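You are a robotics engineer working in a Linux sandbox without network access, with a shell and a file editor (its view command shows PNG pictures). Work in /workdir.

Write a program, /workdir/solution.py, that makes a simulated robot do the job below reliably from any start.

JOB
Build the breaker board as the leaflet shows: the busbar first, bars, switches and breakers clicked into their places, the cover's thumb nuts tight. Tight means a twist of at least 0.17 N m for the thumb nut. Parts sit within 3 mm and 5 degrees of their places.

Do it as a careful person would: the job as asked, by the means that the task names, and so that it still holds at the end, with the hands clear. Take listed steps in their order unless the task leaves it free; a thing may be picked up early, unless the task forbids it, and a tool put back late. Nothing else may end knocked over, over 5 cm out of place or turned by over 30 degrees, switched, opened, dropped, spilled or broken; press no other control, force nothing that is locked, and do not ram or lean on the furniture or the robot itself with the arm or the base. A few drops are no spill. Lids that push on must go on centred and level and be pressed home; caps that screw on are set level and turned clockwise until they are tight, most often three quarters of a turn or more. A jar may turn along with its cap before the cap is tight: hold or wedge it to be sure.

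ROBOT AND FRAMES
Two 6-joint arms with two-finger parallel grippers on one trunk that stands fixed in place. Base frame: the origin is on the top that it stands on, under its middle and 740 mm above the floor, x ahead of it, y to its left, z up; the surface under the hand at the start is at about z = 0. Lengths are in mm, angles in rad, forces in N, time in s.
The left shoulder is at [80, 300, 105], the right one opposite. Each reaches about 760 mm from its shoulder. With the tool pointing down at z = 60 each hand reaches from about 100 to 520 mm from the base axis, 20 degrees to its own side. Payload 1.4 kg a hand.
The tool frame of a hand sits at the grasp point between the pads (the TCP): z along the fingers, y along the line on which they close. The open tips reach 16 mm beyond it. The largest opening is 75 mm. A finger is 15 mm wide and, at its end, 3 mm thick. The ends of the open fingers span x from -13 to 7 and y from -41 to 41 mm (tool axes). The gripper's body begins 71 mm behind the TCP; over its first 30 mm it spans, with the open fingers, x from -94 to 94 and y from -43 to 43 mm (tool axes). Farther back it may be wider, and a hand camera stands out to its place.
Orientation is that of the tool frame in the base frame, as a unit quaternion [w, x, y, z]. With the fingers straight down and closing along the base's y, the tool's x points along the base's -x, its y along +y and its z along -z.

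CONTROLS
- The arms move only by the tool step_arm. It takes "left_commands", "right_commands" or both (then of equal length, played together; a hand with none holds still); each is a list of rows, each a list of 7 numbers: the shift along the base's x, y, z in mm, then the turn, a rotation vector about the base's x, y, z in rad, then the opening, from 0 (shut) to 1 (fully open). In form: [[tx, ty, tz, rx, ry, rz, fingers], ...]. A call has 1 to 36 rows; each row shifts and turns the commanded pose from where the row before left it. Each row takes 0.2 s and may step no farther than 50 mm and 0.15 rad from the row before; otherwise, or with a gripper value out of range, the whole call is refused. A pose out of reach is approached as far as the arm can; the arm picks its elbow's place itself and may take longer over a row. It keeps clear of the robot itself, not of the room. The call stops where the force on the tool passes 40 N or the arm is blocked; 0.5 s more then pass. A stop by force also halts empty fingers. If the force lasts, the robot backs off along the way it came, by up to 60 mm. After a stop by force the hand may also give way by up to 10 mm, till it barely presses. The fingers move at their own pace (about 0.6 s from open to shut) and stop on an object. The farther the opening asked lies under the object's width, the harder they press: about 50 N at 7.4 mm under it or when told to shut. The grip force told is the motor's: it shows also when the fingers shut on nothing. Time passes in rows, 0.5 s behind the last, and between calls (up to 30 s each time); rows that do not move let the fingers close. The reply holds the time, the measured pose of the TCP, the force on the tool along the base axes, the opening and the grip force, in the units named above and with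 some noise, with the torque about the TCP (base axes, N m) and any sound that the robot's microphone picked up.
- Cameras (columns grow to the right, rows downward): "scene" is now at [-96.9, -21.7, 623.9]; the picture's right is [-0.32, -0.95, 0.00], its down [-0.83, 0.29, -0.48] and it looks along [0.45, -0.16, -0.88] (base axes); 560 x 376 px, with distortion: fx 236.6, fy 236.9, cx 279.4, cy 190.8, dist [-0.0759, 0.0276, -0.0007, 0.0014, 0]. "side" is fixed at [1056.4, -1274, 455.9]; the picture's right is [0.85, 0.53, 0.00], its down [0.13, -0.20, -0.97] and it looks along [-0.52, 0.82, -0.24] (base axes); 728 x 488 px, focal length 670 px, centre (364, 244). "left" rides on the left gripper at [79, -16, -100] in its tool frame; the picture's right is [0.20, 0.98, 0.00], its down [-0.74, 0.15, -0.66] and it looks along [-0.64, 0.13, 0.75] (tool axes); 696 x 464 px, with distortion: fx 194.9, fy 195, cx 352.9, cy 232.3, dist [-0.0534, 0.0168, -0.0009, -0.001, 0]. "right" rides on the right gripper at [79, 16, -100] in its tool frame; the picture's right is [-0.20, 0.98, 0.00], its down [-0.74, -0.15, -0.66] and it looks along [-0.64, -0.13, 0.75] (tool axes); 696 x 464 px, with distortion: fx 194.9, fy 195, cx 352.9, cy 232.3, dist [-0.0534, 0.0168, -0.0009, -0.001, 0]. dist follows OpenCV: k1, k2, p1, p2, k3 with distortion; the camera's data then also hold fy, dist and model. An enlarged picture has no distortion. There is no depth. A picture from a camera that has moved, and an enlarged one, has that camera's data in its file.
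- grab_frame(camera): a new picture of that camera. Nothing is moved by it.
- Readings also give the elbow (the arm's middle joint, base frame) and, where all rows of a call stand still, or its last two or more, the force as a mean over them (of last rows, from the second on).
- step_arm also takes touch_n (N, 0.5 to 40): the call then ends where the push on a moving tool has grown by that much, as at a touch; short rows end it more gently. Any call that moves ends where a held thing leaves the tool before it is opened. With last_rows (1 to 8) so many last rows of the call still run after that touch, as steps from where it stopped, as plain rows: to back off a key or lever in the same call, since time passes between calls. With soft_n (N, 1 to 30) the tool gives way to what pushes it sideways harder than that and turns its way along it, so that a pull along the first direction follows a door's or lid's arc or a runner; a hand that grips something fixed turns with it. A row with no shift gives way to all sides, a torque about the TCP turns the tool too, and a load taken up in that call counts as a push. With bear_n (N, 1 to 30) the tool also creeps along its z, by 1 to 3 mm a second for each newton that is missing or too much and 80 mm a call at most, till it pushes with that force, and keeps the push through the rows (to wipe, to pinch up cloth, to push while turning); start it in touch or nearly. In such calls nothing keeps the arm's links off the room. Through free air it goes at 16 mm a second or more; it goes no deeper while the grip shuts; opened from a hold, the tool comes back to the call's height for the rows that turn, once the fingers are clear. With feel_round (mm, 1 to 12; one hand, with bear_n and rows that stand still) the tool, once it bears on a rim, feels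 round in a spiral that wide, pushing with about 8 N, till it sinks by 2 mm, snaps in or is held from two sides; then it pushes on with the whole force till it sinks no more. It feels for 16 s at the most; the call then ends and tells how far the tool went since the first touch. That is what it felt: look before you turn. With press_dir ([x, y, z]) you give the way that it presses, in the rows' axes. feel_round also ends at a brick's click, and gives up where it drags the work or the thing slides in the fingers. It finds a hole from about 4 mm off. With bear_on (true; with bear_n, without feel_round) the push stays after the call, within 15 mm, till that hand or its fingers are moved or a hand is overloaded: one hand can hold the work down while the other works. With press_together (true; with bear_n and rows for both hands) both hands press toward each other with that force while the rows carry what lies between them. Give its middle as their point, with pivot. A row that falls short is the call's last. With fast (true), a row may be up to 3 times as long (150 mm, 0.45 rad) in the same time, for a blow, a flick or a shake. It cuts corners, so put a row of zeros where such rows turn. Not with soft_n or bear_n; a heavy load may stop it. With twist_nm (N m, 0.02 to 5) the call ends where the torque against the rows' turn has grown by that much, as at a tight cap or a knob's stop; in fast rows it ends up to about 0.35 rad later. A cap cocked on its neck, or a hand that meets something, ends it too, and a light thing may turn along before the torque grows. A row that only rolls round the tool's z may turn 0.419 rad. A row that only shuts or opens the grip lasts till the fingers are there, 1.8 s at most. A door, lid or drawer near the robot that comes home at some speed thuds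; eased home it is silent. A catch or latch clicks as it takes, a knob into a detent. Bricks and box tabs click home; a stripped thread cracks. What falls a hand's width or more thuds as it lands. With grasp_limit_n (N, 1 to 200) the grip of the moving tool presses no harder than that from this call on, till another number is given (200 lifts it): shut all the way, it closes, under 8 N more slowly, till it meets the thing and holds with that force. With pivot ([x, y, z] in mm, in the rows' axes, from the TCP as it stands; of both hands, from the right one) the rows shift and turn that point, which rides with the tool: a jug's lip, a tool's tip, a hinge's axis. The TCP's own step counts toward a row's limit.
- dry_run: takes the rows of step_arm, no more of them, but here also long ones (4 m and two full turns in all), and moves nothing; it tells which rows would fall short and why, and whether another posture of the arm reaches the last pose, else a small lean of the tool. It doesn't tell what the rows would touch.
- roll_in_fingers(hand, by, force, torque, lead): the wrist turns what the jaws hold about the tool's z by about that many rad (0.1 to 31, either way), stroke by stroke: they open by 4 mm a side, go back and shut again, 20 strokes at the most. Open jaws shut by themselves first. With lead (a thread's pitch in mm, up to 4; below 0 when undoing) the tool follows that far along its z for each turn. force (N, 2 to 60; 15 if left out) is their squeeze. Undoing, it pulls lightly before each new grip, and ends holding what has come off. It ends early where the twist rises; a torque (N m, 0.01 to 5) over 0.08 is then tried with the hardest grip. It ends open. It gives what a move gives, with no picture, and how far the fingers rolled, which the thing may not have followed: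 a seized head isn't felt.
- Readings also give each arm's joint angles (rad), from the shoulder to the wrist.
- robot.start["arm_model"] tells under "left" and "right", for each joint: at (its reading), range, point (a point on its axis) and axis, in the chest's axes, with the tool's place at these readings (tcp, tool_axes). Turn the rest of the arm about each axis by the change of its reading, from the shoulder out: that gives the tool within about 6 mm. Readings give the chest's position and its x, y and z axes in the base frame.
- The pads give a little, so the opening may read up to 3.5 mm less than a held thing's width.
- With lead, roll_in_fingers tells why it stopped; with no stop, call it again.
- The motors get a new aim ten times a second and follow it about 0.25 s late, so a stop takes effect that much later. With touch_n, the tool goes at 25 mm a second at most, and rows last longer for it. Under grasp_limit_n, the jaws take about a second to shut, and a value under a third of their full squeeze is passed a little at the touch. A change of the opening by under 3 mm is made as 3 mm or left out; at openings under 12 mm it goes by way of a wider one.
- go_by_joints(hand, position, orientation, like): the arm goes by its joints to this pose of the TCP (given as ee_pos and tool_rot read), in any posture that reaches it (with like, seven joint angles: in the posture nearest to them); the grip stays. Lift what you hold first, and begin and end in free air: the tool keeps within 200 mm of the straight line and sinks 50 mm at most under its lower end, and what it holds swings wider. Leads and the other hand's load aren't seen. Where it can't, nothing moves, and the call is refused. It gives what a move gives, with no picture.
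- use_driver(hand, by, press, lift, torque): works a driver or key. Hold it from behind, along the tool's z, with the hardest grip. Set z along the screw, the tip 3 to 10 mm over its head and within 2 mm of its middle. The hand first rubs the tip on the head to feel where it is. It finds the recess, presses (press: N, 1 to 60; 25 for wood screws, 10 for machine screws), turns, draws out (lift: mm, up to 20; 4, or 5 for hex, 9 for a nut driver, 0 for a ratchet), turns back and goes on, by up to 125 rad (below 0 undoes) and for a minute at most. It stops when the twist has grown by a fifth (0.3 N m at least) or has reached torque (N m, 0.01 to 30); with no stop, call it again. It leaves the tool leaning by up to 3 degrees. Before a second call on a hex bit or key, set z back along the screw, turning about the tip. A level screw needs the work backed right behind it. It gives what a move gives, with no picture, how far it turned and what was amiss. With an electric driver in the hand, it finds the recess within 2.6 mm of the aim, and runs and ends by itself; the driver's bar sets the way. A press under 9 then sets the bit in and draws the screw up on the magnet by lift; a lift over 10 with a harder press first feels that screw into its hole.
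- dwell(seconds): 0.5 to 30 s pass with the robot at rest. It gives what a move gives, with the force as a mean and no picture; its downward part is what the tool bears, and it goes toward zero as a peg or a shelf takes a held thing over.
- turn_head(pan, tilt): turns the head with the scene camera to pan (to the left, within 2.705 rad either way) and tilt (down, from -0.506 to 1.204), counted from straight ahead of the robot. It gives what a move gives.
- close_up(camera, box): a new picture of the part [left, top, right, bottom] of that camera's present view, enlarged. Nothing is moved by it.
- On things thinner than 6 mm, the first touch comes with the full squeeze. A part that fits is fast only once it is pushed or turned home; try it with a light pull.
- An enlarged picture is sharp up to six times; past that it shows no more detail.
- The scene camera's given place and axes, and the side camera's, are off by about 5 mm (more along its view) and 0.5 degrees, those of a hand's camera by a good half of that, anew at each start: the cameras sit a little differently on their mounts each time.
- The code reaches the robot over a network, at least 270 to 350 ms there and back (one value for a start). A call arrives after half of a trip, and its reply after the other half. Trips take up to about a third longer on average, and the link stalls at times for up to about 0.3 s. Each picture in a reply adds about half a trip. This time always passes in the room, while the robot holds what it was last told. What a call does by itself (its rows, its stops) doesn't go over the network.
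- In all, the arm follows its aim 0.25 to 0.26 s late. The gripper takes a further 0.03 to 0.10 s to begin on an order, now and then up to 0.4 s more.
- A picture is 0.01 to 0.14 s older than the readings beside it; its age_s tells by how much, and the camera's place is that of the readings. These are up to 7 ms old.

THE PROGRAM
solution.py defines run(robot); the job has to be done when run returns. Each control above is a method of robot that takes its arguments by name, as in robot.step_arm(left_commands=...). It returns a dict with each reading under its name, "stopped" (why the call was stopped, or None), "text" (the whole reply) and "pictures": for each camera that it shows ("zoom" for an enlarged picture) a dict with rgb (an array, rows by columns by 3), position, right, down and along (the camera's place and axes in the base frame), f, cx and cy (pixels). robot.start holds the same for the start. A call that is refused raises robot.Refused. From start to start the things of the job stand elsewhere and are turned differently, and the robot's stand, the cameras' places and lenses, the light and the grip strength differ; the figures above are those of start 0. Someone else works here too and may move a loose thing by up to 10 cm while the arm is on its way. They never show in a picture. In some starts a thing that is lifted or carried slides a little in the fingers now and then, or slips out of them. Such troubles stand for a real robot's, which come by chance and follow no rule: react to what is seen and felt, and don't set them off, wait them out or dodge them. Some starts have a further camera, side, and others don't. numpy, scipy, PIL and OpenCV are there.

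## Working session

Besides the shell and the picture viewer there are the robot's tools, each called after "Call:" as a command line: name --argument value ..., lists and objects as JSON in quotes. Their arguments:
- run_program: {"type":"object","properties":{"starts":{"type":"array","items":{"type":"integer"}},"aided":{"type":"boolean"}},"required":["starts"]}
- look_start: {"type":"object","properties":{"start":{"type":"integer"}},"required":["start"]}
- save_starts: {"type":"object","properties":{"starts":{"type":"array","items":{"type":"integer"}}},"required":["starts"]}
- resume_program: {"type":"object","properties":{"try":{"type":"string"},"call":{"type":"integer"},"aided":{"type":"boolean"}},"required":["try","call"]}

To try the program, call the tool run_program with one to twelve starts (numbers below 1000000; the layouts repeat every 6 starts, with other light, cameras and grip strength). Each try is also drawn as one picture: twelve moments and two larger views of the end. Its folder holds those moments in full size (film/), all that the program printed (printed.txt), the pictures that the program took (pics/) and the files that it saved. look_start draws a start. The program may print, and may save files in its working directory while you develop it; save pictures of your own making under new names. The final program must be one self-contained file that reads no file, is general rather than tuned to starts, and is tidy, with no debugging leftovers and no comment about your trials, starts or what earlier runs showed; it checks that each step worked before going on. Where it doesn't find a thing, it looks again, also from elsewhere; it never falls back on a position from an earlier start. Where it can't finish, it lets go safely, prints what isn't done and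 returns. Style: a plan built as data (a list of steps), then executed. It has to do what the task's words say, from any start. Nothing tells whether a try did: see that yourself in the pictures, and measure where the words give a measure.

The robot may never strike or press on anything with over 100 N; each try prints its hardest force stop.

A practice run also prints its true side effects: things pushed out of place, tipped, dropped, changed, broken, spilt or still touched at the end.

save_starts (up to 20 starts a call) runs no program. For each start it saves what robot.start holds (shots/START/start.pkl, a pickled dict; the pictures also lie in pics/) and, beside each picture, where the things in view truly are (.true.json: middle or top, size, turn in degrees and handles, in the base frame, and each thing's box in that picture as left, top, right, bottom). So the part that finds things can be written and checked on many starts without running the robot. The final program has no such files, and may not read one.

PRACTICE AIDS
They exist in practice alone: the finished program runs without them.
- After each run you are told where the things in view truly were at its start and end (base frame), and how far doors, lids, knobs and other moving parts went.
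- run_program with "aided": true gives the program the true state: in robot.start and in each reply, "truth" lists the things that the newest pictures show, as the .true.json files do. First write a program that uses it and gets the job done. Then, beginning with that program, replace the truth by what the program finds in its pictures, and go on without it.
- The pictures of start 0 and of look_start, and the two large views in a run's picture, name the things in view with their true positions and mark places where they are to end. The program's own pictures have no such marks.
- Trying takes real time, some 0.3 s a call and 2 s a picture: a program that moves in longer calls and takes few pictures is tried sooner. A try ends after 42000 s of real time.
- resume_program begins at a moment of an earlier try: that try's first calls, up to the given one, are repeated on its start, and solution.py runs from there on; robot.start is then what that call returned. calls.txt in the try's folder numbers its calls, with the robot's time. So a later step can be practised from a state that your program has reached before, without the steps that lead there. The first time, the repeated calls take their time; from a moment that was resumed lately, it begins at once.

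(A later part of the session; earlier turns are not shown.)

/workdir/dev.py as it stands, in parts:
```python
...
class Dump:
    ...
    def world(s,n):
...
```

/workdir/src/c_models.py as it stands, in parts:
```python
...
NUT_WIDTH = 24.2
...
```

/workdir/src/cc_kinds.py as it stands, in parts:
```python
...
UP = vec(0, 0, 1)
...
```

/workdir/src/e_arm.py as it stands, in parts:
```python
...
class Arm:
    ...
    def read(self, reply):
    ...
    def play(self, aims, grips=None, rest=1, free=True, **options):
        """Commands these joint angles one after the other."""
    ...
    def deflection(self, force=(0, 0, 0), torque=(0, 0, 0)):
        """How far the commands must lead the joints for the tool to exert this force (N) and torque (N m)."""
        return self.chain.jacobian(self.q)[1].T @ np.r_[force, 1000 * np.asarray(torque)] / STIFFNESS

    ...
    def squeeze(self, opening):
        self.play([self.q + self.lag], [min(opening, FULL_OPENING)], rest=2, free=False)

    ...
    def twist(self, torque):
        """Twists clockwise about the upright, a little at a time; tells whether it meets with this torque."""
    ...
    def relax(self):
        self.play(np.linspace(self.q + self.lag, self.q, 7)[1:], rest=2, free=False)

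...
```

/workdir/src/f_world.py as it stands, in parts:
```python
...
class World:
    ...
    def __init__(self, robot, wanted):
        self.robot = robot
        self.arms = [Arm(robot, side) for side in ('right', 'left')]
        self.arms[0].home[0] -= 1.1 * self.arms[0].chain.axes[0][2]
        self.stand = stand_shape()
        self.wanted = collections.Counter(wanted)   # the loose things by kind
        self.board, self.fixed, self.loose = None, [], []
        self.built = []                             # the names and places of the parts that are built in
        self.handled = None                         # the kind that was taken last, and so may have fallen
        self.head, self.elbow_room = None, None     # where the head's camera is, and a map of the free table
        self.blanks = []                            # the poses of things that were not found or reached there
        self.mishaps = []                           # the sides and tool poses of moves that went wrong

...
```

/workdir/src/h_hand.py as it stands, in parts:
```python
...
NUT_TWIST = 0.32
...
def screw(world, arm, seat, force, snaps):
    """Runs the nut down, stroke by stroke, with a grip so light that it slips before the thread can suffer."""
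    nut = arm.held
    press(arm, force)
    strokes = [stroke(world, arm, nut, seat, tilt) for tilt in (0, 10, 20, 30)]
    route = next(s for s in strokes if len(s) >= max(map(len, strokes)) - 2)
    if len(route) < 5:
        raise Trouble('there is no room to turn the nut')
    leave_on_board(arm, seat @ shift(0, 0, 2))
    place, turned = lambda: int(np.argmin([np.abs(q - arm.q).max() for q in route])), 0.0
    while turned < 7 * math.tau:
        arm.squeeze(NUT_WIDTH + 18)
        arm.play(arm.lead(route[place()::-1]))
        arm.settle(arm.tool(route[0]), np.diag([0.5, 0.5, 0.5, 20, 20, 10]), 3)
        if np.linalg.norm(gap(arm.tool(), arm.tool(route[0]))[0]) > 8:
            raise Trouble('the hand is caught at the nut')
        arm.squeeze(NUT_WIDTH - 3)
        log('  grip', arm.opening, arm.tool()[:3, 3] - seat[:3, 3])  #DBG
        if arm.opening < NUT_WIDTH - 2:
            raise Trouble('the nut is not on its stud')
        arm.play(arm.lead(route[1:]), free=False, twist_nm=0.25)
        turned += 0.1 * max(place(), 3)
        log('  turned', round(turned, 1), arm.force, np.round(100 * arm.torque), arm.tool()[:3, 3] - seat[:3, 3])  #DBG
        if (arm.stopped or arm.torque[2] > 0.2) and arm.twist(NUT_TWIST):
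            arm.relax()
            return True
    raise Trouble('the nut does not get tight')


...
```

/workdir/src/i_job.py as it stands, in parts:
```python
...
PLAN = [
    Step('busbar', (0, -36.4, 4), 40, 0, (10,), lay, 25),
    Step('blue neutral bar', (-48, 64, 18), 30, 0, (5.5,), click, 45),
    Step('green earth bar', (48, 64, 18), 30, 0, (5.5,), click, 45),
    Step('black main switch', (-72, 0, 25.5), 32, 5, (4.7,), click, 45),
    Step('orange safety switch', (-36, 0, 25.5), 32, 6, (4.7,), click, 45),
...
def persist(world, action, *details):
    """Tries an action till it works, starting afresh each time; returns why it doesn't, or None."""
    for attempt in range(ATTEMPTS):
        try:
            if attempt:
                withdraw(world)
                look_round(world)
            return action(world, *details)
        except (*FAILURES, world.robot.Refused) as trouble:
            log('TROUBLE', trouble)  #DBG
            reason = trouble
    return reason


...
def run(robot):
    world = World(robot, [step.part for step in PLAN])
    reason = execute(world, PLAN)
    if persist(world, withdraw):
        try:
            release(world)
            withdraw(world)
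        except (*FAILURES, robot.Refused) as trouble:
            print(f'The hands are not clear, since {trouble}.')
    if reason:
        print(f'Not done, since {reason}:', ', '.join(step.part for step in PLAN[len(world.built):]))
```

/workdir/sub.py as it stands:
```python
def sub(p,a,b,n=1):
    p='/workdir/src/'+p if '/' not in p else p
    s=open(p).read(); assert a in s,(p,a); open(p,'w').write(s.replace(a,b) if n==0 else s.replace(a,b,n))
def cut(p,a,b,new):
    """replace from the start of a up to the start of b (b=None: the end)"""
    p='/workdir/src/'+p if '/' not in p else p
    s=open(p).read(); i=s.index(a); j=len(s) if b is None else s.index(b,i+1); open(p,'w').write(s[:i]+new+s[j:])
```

```bash
cd /workdir && cat src/g_plan.py
```

```text
# ---------------------------------------------------------------- finding grasps, free places and ways

APPROACH = 45.0
JAW_PLAY, TIGHT_PLAY = 16.0, 7.0
JOINT_STEP = vec(0.05, 0.05, 0.07, 0.1, 0.1, 0.1)   # how finely a way is checked, rad


def nearness(shape, T, bodies, enough):
    """The distance from a posed shape to the bodies and to the table, up to 'enough'."""
    for other, at in bodies:
        enough = separation(shape, T, other, at, enough)
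    return enough


def shortfall(value, least, ample):
    """A cost that grows from 0 to 4 as a margin shrinks from ample to the least that will do."""
    return math.inf if value < least else 4 * max(0.0, (ample - value) / (ample - least))


def bulk_room(world, arm, q):
    """How near the forearm and the wrist come to anything at the angles q."""
    middles, radii = arm.bulk(q)
    low = (middles[:, 2] - radii).min()
    return min(low, *((shape.distance(apply(inv(T), middles)) - radii).min()
                      for shape, T in world.bodies(arm.held) if apply(T, shape.middle)[2] + shape.radius > low - 30))


def posture_cost(world, arm, q, tool):
    """How near a posture comes to the other arm at rest, to tall things, and to poses where something went wrong."""
    other = next(a for a in world.arms if a is not arm)
    apart = np.linalg.norm(arm.skeleton(q)[:, None] - other.skeleton(other.home), axis=2).min()
    misses = [gap(tool, T) for side, T in world.mishaps if side == arm.side]
    failures = sum(np.linalg.norm(d) < 30 and np.linalg.norm(w) < 0.3 for d, w in misses)
    cost = shortfall(apart, 165, 200) + shortfall(bulk_room(world, arm, q), 8, 22)
    return cost + (3 * failures if failures < 2 else math.inf)


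def pick_cost(world, arm, thing, T, grasp):
    """How awkward it is to take the thing, or to leave it, at the pose T with this grasp."""
    tool = T @ grasp.T
    q = arm.angles(tool) if grasp.suits(T) else None
    cost = shortfall(arm.chain.room(q), 0.03, 0.15)
    if cost == math.inf:
        return cost
    back = tool @ shift(0, 0, -APPROACH)
    cost += shortfall(arm.room(back, q), 0.02, 0.06)
    cost += posture_cost(world, arm, q, tool)
    if cost == math.inf:
        return cost
    others, palm = world.bodies(thing), palm_shape(arm.side)
    fingers = fingers_shape(round(grasp.width + JAW_PLAY))
    for at in (tool, back):
        cost += shortfall(nearness(fingers, at, others, 8), 2.5, 8)
        cost += shortfall(nearness(palm, at, others + [(thing.shape, T)], min(20, height_of(palm, at))), 6, 20)
    skin = apply(T, thing.shape.skin[::len(thing.shape.skin) // 30 + 1])
    return cost + shortfall(in_sight(skin, (back @ arm.mount)[:3, 3], others).mean(), 0.3, 0.85)


def seat_cost(world, arm, thing, tool, width, approach):
    """How awkward it is to work at this pose of the tool, and to come to it from so far away."""
    q, above = arm.angles(tool), moved(tool, approach)
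    cost = shortfall(arm.chain.room(q), 0.06, 0.25)
    if cost < math.inf:
        cost += shortfall(arm.room(above, q), 0.03, 0.1)
    if cost < math.inf:
        others = world.bodies(thing)
        cost += shortfall(nearness(palm_shape(arm.side), tool, others, 18), 6, 18)
        cost += shortfall(nearness(fingers_shape(round(width + 8)), tool, others, 0.5), 0, 0.5)
    return cost


Option = collections.namedtuple('Option', 'cost arm grasp start end')


def cheapest(options):
    return min((o for o in options if o.cost < math.inf), key=lambda o: o.cost, default=None)


def fittings(world, thing, seat, approach):
    """The arms and grasps with which a thing can be put into its place, the best first."""
    found = []
    for arm, grasp in itertools.product(world.arms, thing.kind.fitting):
        ends = [seat @ twin for twin in thing.kind.twins]
        found.append(cheapest(Option(grasp.cost + seat_cost(world, arm, thing, end @ grasp.T, grasp.width, approach),
                                     arm, grasp, None, end) for end in ends))
    return sorted(filter(None, found), key=lambda o: o.cost)


def taking(world, thing, T, option):
    """The option with the best of the thing's like poses at T to start from."""
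    return cheapest(option._replace(cost=option.cost + pick_cost(world, option.arm, thing, T @ twin, option.grasp),
                                    start=T @ twin) for twin in thing.kind.twins)


def direct_move(world, thing, options):
    best = None
    for option in options:
        if best is None or option.cost < best.cost:
            best = cheapest(filter(None, [best, taking(world, thing, thing.T, option)]))
    return best


def free_places(world, thing):
    """Points of the table with room for the thing, in the head's sight and well off its pole, the nearest first."""
    places = world.open_table(np.linalg.norm(thing.shape.high[:2]) + 10, thing.shape.high[:2].min() + 30, thing)
    places = places[in_sight(places + 8 * UP, world.head, world.bodies(thing)) & (np.linalg.norm(places, axis=1) > 145)]
    for other in world.loose:
        if other.hemmed_in and other is not thing:
            places = places[np.linalg.norm(places - other.T[:3, 3], axis=1) > 190]
    return places[np.argsort(np.linalg.norm(places - thing.T[:3, 3], axis=1))]


def best_place(world, thing, holds, rest, next_holds, worst):
    """The best hold and free place to put a thing into one of its rests, and to take it again from there."""
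    best, tried = Option(math.inf, None, None, None, None), 0
    shoulder = (next_holds or holds)[0].arm.chain.points[0]
    for place in free_places(world, thing):
        out = place - shoulder
        if not 190 < np.linalg.norm(out[:2]) < 480:
            continue
        for swing in sorted(np.arange(-6, 7) / 2, key=abs):
            end = flat_pose(*place[:2], math.atan2(out[1], out[0]) + swing) @ rest
            cost = shortfall(nearness(thing.shape, end, world.bodies(thing), 40), 18, 40) + tried / 10
            cost += np.linalg.norm(place - thing.T[:3, 3]) / 150
            cost += 0 if thing.upright() else shortfall(np.linalg.norm(place), 0, 300)
            if cost < math.inf and next_holds:
                cost += min(worst, *(2 * pick_cost(world, o.arm, thing, end, o.grasp) for o in next_holds))
            for hold in holds:
                if cost + hold.cost < best.cost:
                    total = cost + hold.cost + pick_cost(world, hold.arm, thing, end, hold.grasp)
                    total += shortfall(600 - np.linalg.norm((place - hold.arm.chain.points[0])[:2]), 0, 100)
                    best = min(best, hold._replace(cost=total, end=end), key=lambda o: o.cost)
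        tried += 1
        if best.cost < holds[0].cost + tried / 10:
            break
    return cheapest([best])


def setting_down(world, thing, holds, then=()):
    """How to put a thing down: upright for the options 'then', or else lying so that it can be stood up next."""
    kind = thing.kind
    for rest in kind.rests:
        usable = sorted((hold for hold in holds if hold.grasp.suits(rest)), key=lambda o: o.cost)[:6]
        if rest is not kind.rests[0]:
            then = [Option(0, arm, grasp, None, None) for arm in world.arms for grasp in kind.moving
                    if grasp.suits(rest) and grasp.suits(kind.rests[0])]
        move = usable and best_place(world, thing, usable, rest, then, math.inf if thing.upright() else 6)
        if move or thing.upright() and then:
            return move or None


def shifting_move(world, thing, then=()):
    """A move that brings the thing to where the options 'then' can take it, or a stage nearer to that."""
    holds = [taking(world, thing, thing.T, Option(grasp.cost, arm, grasp, None, None))
             for grasp in thing.kind.moving for arm in world.arms]
    return setting_down(world, thing, list(filter(None, holds)), then)


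def clearing_move(world, thing):
    """The nearest neighbour of a thing that can be shifted away from it, and the move that does so."""
    thing.hemmed_in = True
    apart = lambda other: np.linalg.norm(gap(other.T, thing.T)[0])
    for other in sorted((t for t in world.loose if t is not thing and apart(t) < 190), key=apart):
        move = shifting_move(world, other)
        if move:
            return move, other
    return None, None


def clearance(world, arm, q, enough=30.0):
    """How near the arm at the angles q, and its load, come to anything."""
    T = arm.tool(q)
    moving = [(fingers_shape(round(arm.grip if arm.held is None else arm.opening)), T), (palm_shape(arm.side), T)]
    if arm.held:
        moving.append((arm.held.shape, T @ arm.held.in_hand))
    others = world.bodies(arm.held) + [body for a in world.arms if a is not arm for body in a.bodies()]
    for shape, at in moving:
        enough = nearness(shape, at, others, min(enough, height_of(shape, at)))
    return min(enough, bulk_room(world, arm, q))


def way_up(arm, q, height):
    """The joint angles on the way straight up to a height; the tool leans outward where it must."""
    T = arm.tool(q)
    route, lean = [q], 0.0
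    count = math.ceil((height - T[2, 3]) / 20)
    for k in range(count):
        while True:
            goal = moved(T, UP * (height - T[2, 3]) * (k + 1) / count, np.cross(UP, arm.inward(T)) * lean)
            q = arm.angles(goal, route[-1])
            if arm.chain.room(q) > min(0.06, arm.chain.room(route[0])):
                break
            lean += 0.035
            if lean > 1.0:
                return None
        route.append(q)
    return route


def way_across(start, end):
    return list(np.linspace(start, end, int(np.abs((end - start) / JOINT_STEP).max()) + 2))


def straightened(route, free):
    """The route with its corners cut wherever the shorter way is free."""
    done, rest = route[:1], route[1:]
    while rest:
        far = next((i for i in range(len(rest) - 1, 0, -1) if all(map(free, way_across(done[-1], rest[i])))), 0)
        done, rest = done + way_across(done[-1], rest[far])[1:], rest[far + 1:]
    return done


def detour(world, arm, end, margins):
    """A way to the angles 'end' through a tight spot: branches grow from both ends at random till two of them meet."""
    ends, chance = (arm.q, end), np.random.default_rng(0)
    room = min(0.04, *map(arm.chain.room, ends)) - 0.01

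    def free(q):
        need = min(20, *(margin - 1 + 3 * np.abs((q - e) / JOINT_STEP).max() for margin, e in zip(margins, ends)))
        return arm.chain.room(q) > room and clearance(world, arm, q, need) >= need

    corners = [*ends, np.r_[arm.q[0], arm.home[1:]]]
    trees = [[[q]] for q in ends]
    for k in range(600):
        aim = chance.uniform(np.min(corners, axis=0) - 0.5, np.max(corners, axis=0) + 0.5)
        for tree in trees[::1 if k % 2 else -1]:
            branch = min(tree, key=lambda branch: np.linalg.norm((branch[-1] - aim) / JOINT_STEP))
            tree.append(branch + list(itertools.takewhile(free, way_across(branch[-1], aim)[1:])))
            aim = tree[-1][-1]
        if np.allclose(trees[0][-1][-1], trees[1][-1][-1]):
            log('   detour', k)  #DBG
            return straightened(trees[0][-1] + trees[1][-1][::-1], free)
    return None


def way_to(world, arm, end):
    """Up, across and down to the joint angles 'end', along the lowest way that keeps clear of everything."""
    margins = [min(22, clearance(world, arm, q)) for q in (arm.q, end)]
    lowest, ways = min(arm.tool()[2, 3], arm.tool(end)[2, 3]), []
    for height in (0, 70, 95, 120, 145, 170, 200, 230, 260, 300):
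        if 0 < height < lowest + 8:
            continue
        up, down = way_up(arm, arm.q, height), way_up(arm, end, height)
        if not (up and down):
            continue
        across = way_across(up[-1], down[-1])
        needs = [(q, min(22, margins[0] + 3 * k, margins[1] + 3 * (len(across) - 1 - k))) for k, q in enumerate(across)]
        needs += [(q, margin - 2) for route, margin in zip((up, down), margins) for q in route[1:-1]]
        spare = min(clearance(world, arm, q, need + 1) - need for q, need in needs)
        ways.append((spare, up[1:-1] + across + down[-2::-1]))
        if spare > -1:
            break
    spare, route = max(ways, key=lambda way: way[0], default=(-math.inf, None))
    log('   travel', arm.side, arm.tool(end)[:3, 3].round(), 'height', height, 'spare', round(spare, 1), 'margins', np.round(margins))  #DBG
    if spare < -6:
        route = detour(world, arm, end, margins) or (route if spare > -12 else None)
    if route is None:
        raise Trouble('there is no free way')
    return route


def lookout(world, points):
    """The arm and the tool's pose from which a hand's camera sees the most of these points, and which it sees well."""
    outlooks, reaches, rolls = [], ((260, 0), (400, 0.35), (480, 0.55), (560, 0.8)), (0, 1.2, -1.2, 1.9, -1.9)
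    for arm, bearing, (radius, tilt), roll in itertools.product(world.arms, np.arange(-6, 7) / 4, reaches, rolls):
        frame = flat_pose(*arm.chain.points[0][:2], bearing)
        tool = frame @ pose(rot((0, -tilt, 0)) @ FINGERS_DOWN @ rot((0, 0, roll)), (radius, 0, 160))
        q = arm.angles(tool)
        if arm.chain.room(q) > 0.05 and posture_cost(world, arm, q, tool) < 4 and clearance(world, arm, q) > 25:
            eye, hand = tool @ arm.mount, [(fingers_shape(round(arm.opening)), tool), (palm_shape(arm.side), tool)]
            ahead = apply(inv(eye), points)
            seen = (np.abs(ahead[:, :2]) < ahead[:, 2:] * (1.4, 0.9)).all(1) & (np.linalg.norm(ahead, axis=1) < 450)
            seen &= in_sight(points, eye[:3, 3], hand) & in_sight(points, eye[:3, 3] * (1, 1, 0.6), world.bodies())
            outlooks.append((arm, tool, seen))
    return max(outlooks, key=lambda outlook: outlook[2].sum())


def travel(world, arm, end):
    if arm.chain.room(end) < 0:
        raise Trouble('the hand does not reach there')
    for _ in range(2):
        arm.play(arm.lead(way_to(world, arm, end)), rest=3)
        d, w = gap(arm.tool(), arm.tool(end))
        if np.linalg.norm(d) < 25 and np.linalg.norm(w) < 0.12:
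            return
    raise Trouble('the arm was stopped on its way')
```

```bash
cd /workdir && head -30 src/a_geom.py; cat src/cc_kinds.py; grep -n '#' solution.py | grep -v -- '-----' | cut -c1-150
```

```text
"""Builds the breaker board: busbar, bars, switches and breakers, the cover and its thumb nuts.

The head's camera finds the parts by fitting models of their edges to its picture. The hands' cameras then measure
each part, the board and the arms' own errors from close by. The job is the list PLAN at the end of this file; each
step takes a part, brings it to its place, fastens it and checks it, and is begun afresh if anything goes wrong.
"""

import collections
import functools
import itertools
import math
import re

import cv2
import numpy as np
from scipy.spatial import ConvexHull
from scipy.spatial.transform import Rotation


# ---------------------------------------------------------------- geometry

def vec(*values):
    return np.array(values, float)


def unit(v):
    return v / np.linalg.norm(v)


def rot(rotvec):


# ---------------------------------------------------------------- kinds of things and ways to hold them

UP = vec(0, 0, 1)
FINGERS_DOWN = np.diag([-1.0, 1.0, -1.0])


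class Grasp:
    """The tool's pose in a thing's frame, from the place of the fingertips and three angles in degrees.

    The tilt is about the line on which the jaws close; a lean sets the jaws askew to the faces.
    All are given for the thing turned as in 'lying'.
    """

    def __init__(self, tip, width, yaw, tilt, lean, cost, lying=np.eye(4)):
        yaw_, tilt_, lean_ = np.radians((yaw, tilt, lean))
        R = rot((0, 0, yaw_)) @ rot((lean_, 0, 0)) @ rot((0, -tilt_, 0)) @ FINGERS_DOWN
        self.T = inv(lying) @ pose(R, tip) @ shift(0, 0, -FINGERTIP)
        self.width, self.lean, self.cost = width, lean_, cost

    def suits(self, T):
        """Whether the hand stays above the table with the thing at the pose T."""
        tool = T @ self.T
        return height_of(fingers_shape(round(self.width)), tool) > 0.5 and height_of(palm_shape('right'), tool) > 6


def grasps(tips, width, tilts, yaws=(0,), leans=(0,), cost=0.0, lying=np.eye(4)):
    """All combinations; the first tilt is the best one."""
    return [Grasp(tip, width, yaw, tilt, lean, cost + abs(tilt - tilts[0]) / 4 + abs(lean) / 2, lying)
            for tip in tips for yaw in yaws for tilt in tilts for lean in leans]


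Sign = collections.namedtuple('Sign', 'colour middle size')


class Kind:
    """A kind of thing.

    signs: patches of a telling colour; the first serves when it stands upright, the last when it has fallen over.
    least: the least scores of a true match, as the head and as a hand sees it.
    folds: how many turns about its z leave it the same.
    fitting: the grasps with which it can be put into its place; moving: more that serve to shift it or stand it up.
    falls: the quarter turns about its x and y after which it can lie on the table.
    period: the distance at which a pattern on it repeats along x.
    pushing: where the fingertips go to press it home when it stands in its place.
    """

    def __init__(self, name, shape, signs, least, folds=1, fitting=(), moving=(), falls=(), period=0.0, pushing=None):
        self.name, self.shape, self.signs, self.folds = name, shape, signs, folds
        self.least_afar, self.least_near = least
        self.period, self.pushing = period, pushing
        self.fitting, self.moving = fitting, [*fitting, *moving]
        self.twins = [turn(0, 0, k * math.tau / folds) for k in range(folds)]
        self.rests = [np.eye(4)]
        for x, y in falls:
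            T = turn(x * math.pi / 2, y * math.pi / 2, 0)
            self.rests.append(moved(T, -np.r_[apply(T, shape.middle)[:2], height_of(shape, T)]))

    def levelled(self, T):
        """The pose nearest to T in which it rests on the table."""
        rest = max((rest @ twin for rest in self.rests for twin in self.twins), key=lambda R: R[2, :3] @ T[2, :3])
        frame = T @ inv(rest)
        return flat_pose(*frame[:2, 3], yaw_of(frame)) @ rest


def module_kind(name, colour, slots):
    half, tilts = slots * PITCH / 2 - 0.3, (6, 0, 13, 20, 28, -8, 36, 44)
    top = Sign(PAINT['red'], (0, -8, 71), 9) if colour == 'black' else Sign(PAINT[colour], (0, 0, 60), 14)
    off_neighbour = lambda tilt: max(-1.5, 9.5 - half + 16 * math.tan(math.radians(tilt)))
    fitting = [Grasp((off_neighbour(tilt), 0, 50), 44.8, 0, tilt, 0, abs(tilt - 4) / 4)
               for tilt in (4, -3, 10, 15, 20, 28) if off_neighbour(tilt) < 5.5]
    moving = grasps([(0, 0, 46)], 2 * half, tilts + (52, -44), (90, -90), cost=1)
    moving += grasps([(0, 0, 30)], 2 * half, (80, 92, 68, -80, -92), (90, -90), cost=6)
    for yaw, way in ((0, 1), (180, -1)):
        moving += grasps([(-1.5 * way, 0, 50)], 44.8, tilts, (yaw,), cost=0.5)
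        moving += grasps([(2.5 * way, 0, 55)], 44.8, (58, 62, 75, 88, 100, 112), (yaw,), cost=6)
        moving += grasps([(-2.5 * way, 0, 57)], 44.8, (-53, -47, -70, -82, -94), (yaw,), cost=6)
        for side in (1, -1):
            moving += grasps([(23 * side, 35 * way, -2.5)], 46, (4, 14, 26, 38), (90 * way,), cost=8,
                             lying=turn(0, side * math.pi / 2, 0))
    return Kind(name, module_shape(colour, slots), [top, Sign(WHITE, (0, 0, 24), 26)], (0.45, 0.2), 1, fitting, moving,
                [(0, 1), (0, -1), (1, 0), (-1, 0)], pushing=Grasp((0, 0, 46), 58, 0, 4, 0, 0))


def bar_kind(name, colour, seen_as):
    tilts = (12, 6, 18, 24, 30, 0, 36, 42)
    return Kind(name, bar_shape(colour), [Sign(seen_as, (0, 0, 7), 18)], (0.06, 0.2), 2,
                grasps([(-3, 0, 5)], 12, tilts[:4]),
                grasps([(-3, 0, 5), (-26, 0, 5), (22, 0, 5)], 12, tilts, cost=1)
                + grasps([(-3, 0, 7), (-26, 0, 7)], 12, tilts, leans=(-12, 12, -22, 22), cost=2),
                period=SCREW_PITCH, pushing=Grasp((0, 0, 19), 0, 0, 10, 0, 0))


def busbar_kind():
    tilts = (10, 4, 16, 22, 28, 34, 40)
    return Kind('busbar', busbar_shape(), [Sign((150, 80, 45), (0, 0, 10), 35)], (0.2, 0.2), 2,
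                grasps([(-3, 0, 4)], 7, tilts[:4]),
                grasps([(-3, 0, 4), (-45, 0, 4), (40, 0, 4)], 7, tilts, cost=1)
                + grasps([(-3, 0, 6), (-45, 0, 6)], 7, tilts, leans=(-12, 12), cost=2), period=PITCH)


def cover_kind():
    tilts = (18, 24, 30, 36, 42, 48, 54, 60)
    return Kind('cover', cover_shape(), [Sign(WHITE, (0, 0, 50), 65)], (0.5, 0.33), 1,
                grasps([(-3, -47.5, 67.5)], 14, tilts[:3]),
                grasps([(-3, -47.5, 68)], 14, tilts, cost=1) + grasps([(-24, -47.5, 68)], 14, tilts, cost=4)
                + grasps([(3, -47.5, 68)], 14, tilts, (180,), cost=1))


def nut_kind():
    return Kind('thumb nut', nut_shape(), [Sign((40, 42, 48), (0, 0, 11), 9)], (0.52, 0.38), 12,
                grasps([(0, 0, 6)], NUT_WIDTH, (4, 10, 16, 22, 28, 34, 40)))


KINDS = {kind.name: kind for kind in [
    Kind('leaflet', leaflet_shape(), [Sign(WHITE, (0, -55, 80), 100)], (0.35, 0.2)),
    Kind('board', board_shape(), [Sign((135, 135, 135), (0, 0, 12), 60)], (0.25, 0.18)),
    cover_kind(), module_kind('orange safety switch', 'orange', 2), module_kind('black main switch', 'black', 2),
    *(module_kind(colour + ' breaker', colour, 1) for colour in ('red', 'yellow', 'blue', 'green')),
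    busbar_kind(), bar_kind('blue neutral bar', 'blue', (40, 75, 140)),
    bar_kind('green earth bar', 'green', (45, 105, 62)), nut_kind()]}
92:        self.limits[2, 1] -= 0.4                    # folded any farther, the arm meets its own foot
146:SHEEN = 100.0                                       # the grey that a glossy face takes on when seen nearly edge on
915:FRICTION = vec(4, 22, 16, 13, 14, 14) / 1000       # how far each joint trails its command, rad
916:STIFFNESS = vec(80, 85, 72, 10, 10, 10) * 1000     # N mm / rad
962:        self.eyes = []                              # where the camera was told to be, in the tool's frame as read
963:        self.errors = np.zeros(15)                  # six joints, the base's shift, the tool's shift and turn
965:        self.lag = np.zeros(6)                      # command less reading, joint by joint
968:        self.heard = collections.Counter()          # 'snap' as a catch takes, 'pop' as one lets go
1240:        self.wanted = collections.Counter(wanted)   # the loose things by kind
1242:        self.built = []                             # the names and places of the parts that are built in
1243:        self.handled = None                         # the kind that was taken last, and so may have fallen
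1244:        self.head, self.elbow_room = None, None     # where the head's camera is, and a map of the free table
1245:        self.blanks = []                            # the poses of things that were not found or reached there
1246:        self.mishaps = []                           # the sides and tool poses of moves that went wrong
1272:    # ---- looking over the table
1345:    # ---- measuring with the hands' cameras
1429:JOINT_STEP = vec(0.05, 0.05, 0.07, 0.1, 0.1, 0.1)   # how finely a way is checked, rad
2026:# place: on the board. rise, aside: where the part comes from. gates: heights over the place where it gets tight.
2027:# force: how hard it is pressed down at the most, in N.
2045:FAILURES = (Trouble, ValueError, RuntimeError, cv2.error)   # the libraries raise these on a picture of no use
```

```bash
cd /workdir && rm -rf src_bak7 && cp -r src src_bak7 && PYTHONPATH=. python3 - <<'E'
from sub import *
sub('src/i_job.py', """            log('TROUBLE', trouble)  #DBG
            reason = trouble
""", """            log('TROUBLE', trouble)  #DBG
            print(f'Setback: {trouble}.')
            reason = trouble
""")
sub('src/i_job.py', """        print(f'Not done, since {reason}:', ', '.join(step.part for step in PLAN[len(world.built):]))
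""", """        print(f'Not done, since {reason}:', ', '.join(step.part for step in PLAN[len(world.built):]))
    else:
        print('The board is built.')
""")
sub('src/h_hand.py', """and arm.twist(NUT_TWIST):
""", """and arm.twist(NUT_TWIST):
            print(f'A nut is tight at {arm.torque[2]:.2f} N m.')
""")
sub('src/f_world.py', """        self.arms[0].home[0] -= 1.1 * self.arms[0].chain.axes[0][2]
""", """        self.arms[0].home[0] -= 1.1 * self.arms[0].chain.axes[0][2]     # it rests swung out of the head's view
""")
E
cat > exp/nutcheck.py <<'E'

def nut_truth(arm, seat):
    r = arm.robot.grab_frame(camera=arm.side)
    us = [u for u in r.get('truth') or [] if u['name'] == 'thumb nut' and np.linalg.norm(np.array(u['centre'][:2]) - seat[:2, 3]) < 40]
    return us[0]['yaw'] if us else float('nan')
def mean_torque(arm, n=5):
    ts = []
    for _ in range(n):
        arm.read(arm.robot.dwell(seconds=0.5)); ts.append(arm.torque[2])
    return np.mean(ts)
def screw2(world, arm, seat, force, snaps):
    ok = screw(world, arm, seat, force, snaps)
    y0 = nut_truth(arm, seat)
    arm.squeeze(NUT_WIDTH + 10); arm.relax(); free = mean_torque(arm)
    arm.squeeze(NUT_WIDTH - 7)
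    out, step = [], arm.deflection(torque=-0.045 * UP)
    for k in range(22):
        arm.play([arm.q + arm.lag + step], rest=2, free=False)
        t = mean_torque(arm, 4); y = nut_truth(arm, seat)
        out.append(f'{100*t:.0f}:{((y0 - y + 180) % 360 - 180):.1f}')
        if t > 0.44: break
    print(f'NUTCHECK free {100*free:.0f} |', ' '.join(out)); arm.relax()
    return ok
PLAN[-2:] = [s._replace(fasten=screw2) for s in PLAN[-2:]]
E
./mk exp/nutcheck.py && grep -h "truth thumb nut" runs/043_start84/log.txt | tail -3
```

```text
[1516]       truth thumb nut [526.0, -184.0, 86.0] -150.0 {'tilt': 0, 'foot_top_z': [77.0, 95.0]}
[1525]       truth thumb nut [526.0, -184.0, 86.0] -151.0 {'tilt': 0, 'foot_top_z': [77.0, 95.0]}
[1528]       truth thumb nut [526.0, -184.0, 86.0] -152.0 {'tilt': 0, 'foot_top_z': [77.0, 95.0]}
```

Call:
run_program --starts '[112,113,114,115]' --aided true

```text
start 112: the program ran to its end; ended at 2764 s after 1623 calls; force stops 0; side effects: none; picture: runs/047_start112/film.png
truly, at the start (base frame, mm): comb busbar middle [410.0, -455.0, 10.0], turned -76.0 degrees; breaker board cover middle [675.0, -326.0, 41.0], turned -45.0 degrees; blue neutral bar middle [496.0, -322.0, 10.0], turned -52.0 degrees; green earth bar middle [567.0, -396.0, 10.0], turned -73.0 degrees; black main switch middle [302.0, 95.0, 37.0], turned -63.0 degrees; orange safety switch middle [176.0, -131.0, 37.0], turned -34.0 degrees; red breaker middle [117.0, 18.0, 37.0], turned -65.0 degrees; yellow breaker middle [347.0, 23.0, 37.0], turned -73.0 degrees; yellow breaker middle [67.0, 110.0, 37.0], turned -11.0 degrees; blue breaker middle [97.0, -111.0, 37.0], turned -46.0 degrees; blue breaker middle [166.0, -4.0, 37.0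], turned -43.0 degrees; green breaker middle [213.0, 140.0, 37.0], turned -41.0 degrees; thumb nut middle [275.0, -78.0, 9.0], turned -57.0 degrees; thumb nut middle [297.0, -233.0, 9.0], turned -47.0 degrees; torch middle [297.0, 410.0, 22.0], turned -25.0 degrees; leaflet middle [700.0, -44.0, 133.0], turned -47.0 degrees
truly, at the end (base frame, mm): comb busbar middle [384.0, -181.0, 14.0], turned -45.0 degrees; breaker board cover middle [410.0, -155.0, 55.0], turned -45.0 degrees; blue neutral bar middle [421.0, -76.0, 28.0], turned -45.0 degrees; green earth bar middle [489.0, -144.0, 28.0], turned -45.0 degrees; black main switch middle [359.0, -105.0, 62.0], turned -45.0 degrees; orange safety switch middle [385.0, -130.0, 62.0], turned -45.0 degrees; red breaker middle [404.0, -149.0, 62.0], turned -45.0 degrees; yellow breaker middle [416.0, -162.0, 62.0], turned -45.0 degrees; yellow breaker middle [429.0, -175.0, 62.0], turned -45.0 degrees; blue breaker middle [455.0, -200.0, 62.0], turned -45.0 degrees; blue breaker middle [442.0, -187.0, 62.0], turned -45.0 degrees; green breaker middle [467.0, -213.0, 62.0], turned -45.0 degrees; thumb nut middle [526.0, -184.0, 86.0], turned -79.0 degrees; thumb nut middle [294.0, -127.0, 86.0], turned -7.0 degrees; torch middle [297.0, 410.0, 22.0], turned -25.0 degrees
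[113] TROUBLE the green earth bar is not where it was
Setback: the green earth bar is not where it was.
[266] TROUBLE a part has slipped out of the fingers
Setback: a part has slipped out of the fingers.
[532] TROUBLE a part has slipped out of the fingers
Setback: a part has slipped out of the fingers.
[805] TROUBLE a part has slipped out of the fingers
Setback: a part has slipped out of the fingers.
[981] TROUBLE a part has slipped out of the fingers
Setback: a part has slipped out of the fingers.
A nut is tight at 0.33 N m.
NUTCHECK free -2 | 0:0.0 2:0.0 2:0.0 8:0.0 9:0.0 13:0.0 11:0.0 12:1.0 12:1.0 11:1.0 13:1.0 12:1.0 14:1.0 12:1.0 15:2.0 16:2.0 16:2.0 13:3.0 18:3.0 12:3.0 12:3.0 14:3.0
A nut is tight at 0.39 N m.
NUTCHECK free -2 | 0:0.0 10:0.0 8:0.0 10:0.0 10:0.0 12:1.0 12:1.0 12:1.0 11:1.0 12:2.0 14:2.0 14:2.0 13:2.0 15:3.0 14:3.0 13:3.0 14:4.0 13:4.0 14:4.0 12:4.0 20:5.0 22:5.0
why None
calls 1623 pics 532 sim 2764s real 3417s cpu 319s built 14

start 113: the program ran to its end; ended at 2311 s after 1381 calls; force stops 0; side effects: none; picture: runs/047_start113/film.png
truly, at the start (base frame, mm): comb busbar middle [472.0, -414.0, 10.0], turned -22.0 degrees; breaker board cover middle [673.0, -363.0, 41.0], turned -47.0 degrees; blue neutral bar middle [502.0, -354.0, 10.0], turned -45.0 degrees; green earth bar middle [596.0, -449.0, 10.0], turned -49.0 degrees; black main switch middle [388.0, 103.0, 37.0], turned -14.0 degrees; orange safety switch middle [193.0, -221.0, 37.0], turned -75.0 degrees; red breaker middle [133.0, 12.0, 37.0], turned -58.0 degrees; yellow breaker middle [257.0, -43.0, 37.0], turned -45.0 degrees; yellow breaker middle [49.0, 95.0, 37.0], turned -30.0 degrees; blue breaker middle [189.0, -6.0, 37.0], turned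 -47.0 degrees; blue breaker middle [135.0, 103.0, 37.0], turned -60.0 degrees; green breaker middle [243.0, 146.0, 37.0], turned -74.0 degrees; thumb nut middle [302.0, -237.0, 9.0], turned -45.0 degrees; thumb nut middle [323.0, -296.0, 9.0], turned -54.0 degrees; torch middle [297.0, 410.0, 22.0], turned -25.0 degrees; leaflet middle [739.0, -100.0, 133.0], turned -49.0 degrees
truly, at the end (base frame, mm): comb busbar middle [384.0, -182.0, 14.0], turned -45.0 degrees; breaker board cover middle [411.0, -155.0, 55.0], turned -45.0 degrees; blue neutral bar middle [421.0, -76.0, 28.0], turned -45.0 degrees; green earth bar middle [489.0, -144.0, 28.0], turned -45.0 degrees; black main switch middle [359.0, -105.0, 62.0], turned -45.0 degrees; orange safety switch middle [385.0, -130.0, 62.0], turned -45.0 degrees; red breaker middle [404.0, -149.0, 62.0], turned -45.0 degrees; yellow breaker middle [416.0, -162.0, 62.0], turned -45.0 degrees; yellow breaker middle [429.0, -175.0, 62.0], turned -45.0 degrees; blue breaker middle [442.0, -187.0, 62.0], turned -45.0 degrees; blue breaker middle [455.0, -200.0, 62.0], turned -45.0 degrees; green breaker middle [467.0, -213.0, 62.0], turned -45.0 degrees; thumb nut middle [526.0, -184.0, 86.0], turned -99.0 degrees; thumb nut middle [294.0, -127.0, 86.0], turned -37.0 degrees; torch middle [297.0, 410.0, 22.0], turned -25.0 degrees
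A nut is tight at 0.33 N m.
NUTCHECK free -4 | -5:0.0 -2:0.0 1:0.0 1:0.0 4:0.0 3:0.0 4:0.0 7:0.0 8:0.0 8:0.0 8:0.0 11:0.0 9:0.0 12:0.0 9:0.0 11:0.0 13:0.0 13:0.0 10:0.0 16:0.0 12:0.0 16:1.0
A nut is tight at 0.37 N m.
NUTCHECK free -4 | -5:0.0 -5:0.0 -2:0.0 -4:0.0 1:0.0 2:0.0 4:0.0 5:0.0 11:0.0 8:0.0 14:0.0 12:0.0 10:0.0 12:0.0 12:0.0 18:1.0 12:1.0 18:1.0 13:1.0 13:1.0 16:2.0 16:2.0
why None
calls 1381 pics 430 sim 2311s real 2874s cpu 171s built 14

start 114: the program ran to its end; ended at 2365 s after 1432 calls; force stops 0; side effects: none; picture: runs/047_start114/film.png
truly, at the start (base frame, mm): comb busbar middle [437.0, -408.0, 10.0], turned -21.0 degrees; breaker board cover middle [661.0, -305.0, 41.0], turned -43.0 degrees; blue neutral bar middle [491.0, -336.0, 10.0], turned -57.0 degrees; green earth bar middle [594.0, -419.0, 10.0], turned -34.0 degrees; black main switch middle [326.0, 147.0, 37.0], turned -11.0 degrees; orange safety switch middle [213.0, -238.0, 37.0], turned -66.0 degrees; red breaker middle [219.0, -54.0, 37.0], turned -54.0 degrees; yellow breaker middle [360.0, 1.0, 37.0], turned -58.0 degrees; yellow breaker middle [123.0, 44.0, 37.0], turned -71.0 degrees; blue breaker middle [126.0, -107.0, 37.0], turned -72.0 degrees; blue breaker middle [220.0, 194.0, 37.0], turned -43.0 degrees; green breaker middle [335.0, 50.0, 37.0], turned -49.0 degrees; thumb nut middle [300.0, -280.0, 9.0], turned -62.0 degrees; thumb nut middle [367.0, -284.0, 9.0], turned -48.0 degrees; torch middle [297.0, 410.0, 22.0], turned -25.0 degrees; leaflet middle [639.0, 34.0, 133.0], turned -44.0 degrees
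truly, at the end (base frame, mm): comb busbar middle [385.0, -182.0, 14.0], turned -45.0 degrees; breaker board cover middle [411.0, -155.0, 55.0], turned -45.0 degrees; blue neutral bar middle [421.0, -76.0, 28.0], turned -45.0 degrees; green earth bar middle [489.0, -144.0, 28.0], turned -45.0 degrees; black main switch middle [359.0, -105.0, 62.0], turned -45.0 degrees; orange safety switch middle [385.0, -130.0, 62.0], turned -45.0 degrees; red breaker middle [404.0, -149.0, 62.0], turned -45.0 degrees; yellow breaker middle [416.0, -162.0, 62.0], turned -45.0 degrees; yellow breaker middle [429.0, -175.0, 62.0], turned -45.0 degrees; blue breaker middle [442.0, -187.0, 62.0], turned -45.0 degrees; blue breaker middle [455.0, -200.0, 62.0], turned -45.0 degrees; green breaker middle [467.0, -213.0, 62.0], turned -45.0 degrees; thumb nut middle [294.0, -127.0, 86.0], turned -47.0 degrees; thumb nut middle [526.0, -184.0, 86.0], turned -145.0 degrees; torch middle [297.0, 410.0, 22.0], turned -25.0 degrees; leaflet middle [639.0, 34.0, 133.0], turned -44.0 degrees
[504] TROUBLE a part has slipped out of the fingers
Setback: a part has slipped out of the fingers.
A nut is tight at 0.39 N m.
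NUTCHECK free -3 | -3:0.0 0:0.0 1:0.0 3:0.0 2:0.0 4:0.0 8:0.0 5:0.0 12:0.0 9:0.0 12:0.0 16:0.0 9:0.0 12:0.0 10:0.0 13:0.0 12:0.0 13:0.0 12:0.0 17:1.0 13:1.0 12:1.0
A nut is tight at 0.34 N m.
NUTCHECK free -3 | 1:0.0 3:0.0 5:0.0 5:0.0 7:0.0 8:0.0 11:0.0 10:0.0 9:0.0 12:0.0 13:0.0 12:0.0 13:0.0 13:1.0 15:1.0 14:1.0 15:1.0 15:1.0 16:2.0 15:2.0 14:2.0 16:2.0
why None
calls 1432 pics 463 sim 2365s real 2915s cpu 213s built 14

start 115: the program ran to its end; ended at 2624 s after 1477 calls; force stops 0; side effects: none; picture: runs/047_start115/film.png
truly, at the start (base frame, mm): comb busbar middle [339.0, -476.0, 10.0], turned -59.0 degrees; breaker board cover middle [636.0, -340.0, 41.0], turned -42.0 degrees; blue neutral bar middle [468.0, -399.0, 10.0], turned -45.0 degrees; green earth bar middle [534.0, -513.0, 10.0], turned -39.0 degrees; black main switch middle [251.0, 72.0, 37.0], turned -30.0 degrees; orange safety switch middle [128.0, -158.0, 37.0], turned -37.0 degrees; red breaker middle [36.0, -86.0, 37.0], turned -53.0 degrees; yellow breaker middle [200.0, -57.0, 37.0], turned -27.0 degrees; yellow breaker middle [59.0, 113.0, 37.0], turned -73.0 degrees; blue breaker middle [240.0, -100.0, 37.0], turned -28.0 degrees; blue breaker middle [111.0, -2.0, 37.0], turned -29.0 degrees; green breaker middle [184.0, 124.0, 37.0], turned -67.0 degrees; thumb nut middle [266.0, -270.0, 9.0], turned -37.0 degrees; thumb nut middle [320.0, -323.0, 9.0], turned -39.0 degrees; torch middle [262.0, 375.0, 22.0], turned -25.0 degrees; leaflet middle [648.0, -26.0, 133.0], turned -46.0 degrees
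truly, at the end (base frame, mm): comb busbar middle [349.0, -218.0, 14.0], turned -45.0 degrees; breaker board cover middle [375.0, -190.0, 55.0], turned -45.0 degrees; blue neutral bar middle [386.0, -112.0, 28.0], turned -45.0 degrees; green earth bar middle [454.0, -180.0, 28.0], turned -45.0 degrees; black main switch middle [324.0, -140.0, 62.0], turned -45.0 degrees; orange safety switch middle [349.0, -165.0, 62.0], turned -45.0 degrees; red breaker middle [368.0, -185.0, 62.0], turned -45.0 degrees; yellow breaker middle [394.0, -210.0, 62.0], turned -45.0 degrees; yellow breaker middle [381.0, -197.0, 62.0], turned -45.0 degrees; blue breaker middle [407.0, -223.0, 62.0], turned -45.0 degrees; blue breaker middle [419.0, -235.0, 62.0], turned -45.0 degrees; green breaker middle [432.0, -248.0, 62.0], turned -45.0 degrees; thumb nut middle [491.0, -219.0, 86.0], turned -163.0 degrees; thumb nut middle [259.0, -163.0, 86.0], turned -134.0 degrees; torch middle [262.0, 375.0, 22.0], turned -25.0 degrees; leaflet middle [648.0, -26.0, 133.0], turned -46.0 degrees
[70] TROUBLE the blue neutral bar is not where it was
Setback: the blue neutral bar is not where it was.
[382] TROUBLE a part has slipped out of the fingers
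Setback: a part has slipped out of the fingers.
[422] TROUBLE a part has slipped out of the fingers
Setback: a part has slipped out of the fingers.
[795] TROUBLE a part has slipped out of the fingers
Setback: a part has slipped out of the fingers.
A nut is tight at 0.33 N m.
NUTCHECK free -1 | -5:0.0 -5:0.0 0:0.0 0:0.0 5:0.0 7:0.0 11:0.0 9:0.0 11:0.0 14:0.0 13:0.0 15:1.0 15:1.0 14:1.0 15:1.0 15:1.0 12:1.0 16:2.0 14:2.0 14:2.0 15:2.0 16:2.0
A nut is tight at 0.33 N m.
NUTCHECK free -2 | -4:0.0 -1:0.0 -2:0.0 1:0.0 4:0.0 6:0.0 6:0.0 11:0.0 11:0.0 12:0.0 11:0.0 16:0.0 13:0.0 16:1.0 11:1.0 14:1.0 12:1.0 15:2.0 14:2.0 15:2.0 15:2.0 14:2.0
why None
calls 1477 pics 496 sim 2624s real 3258s cpu 322s built 14
```

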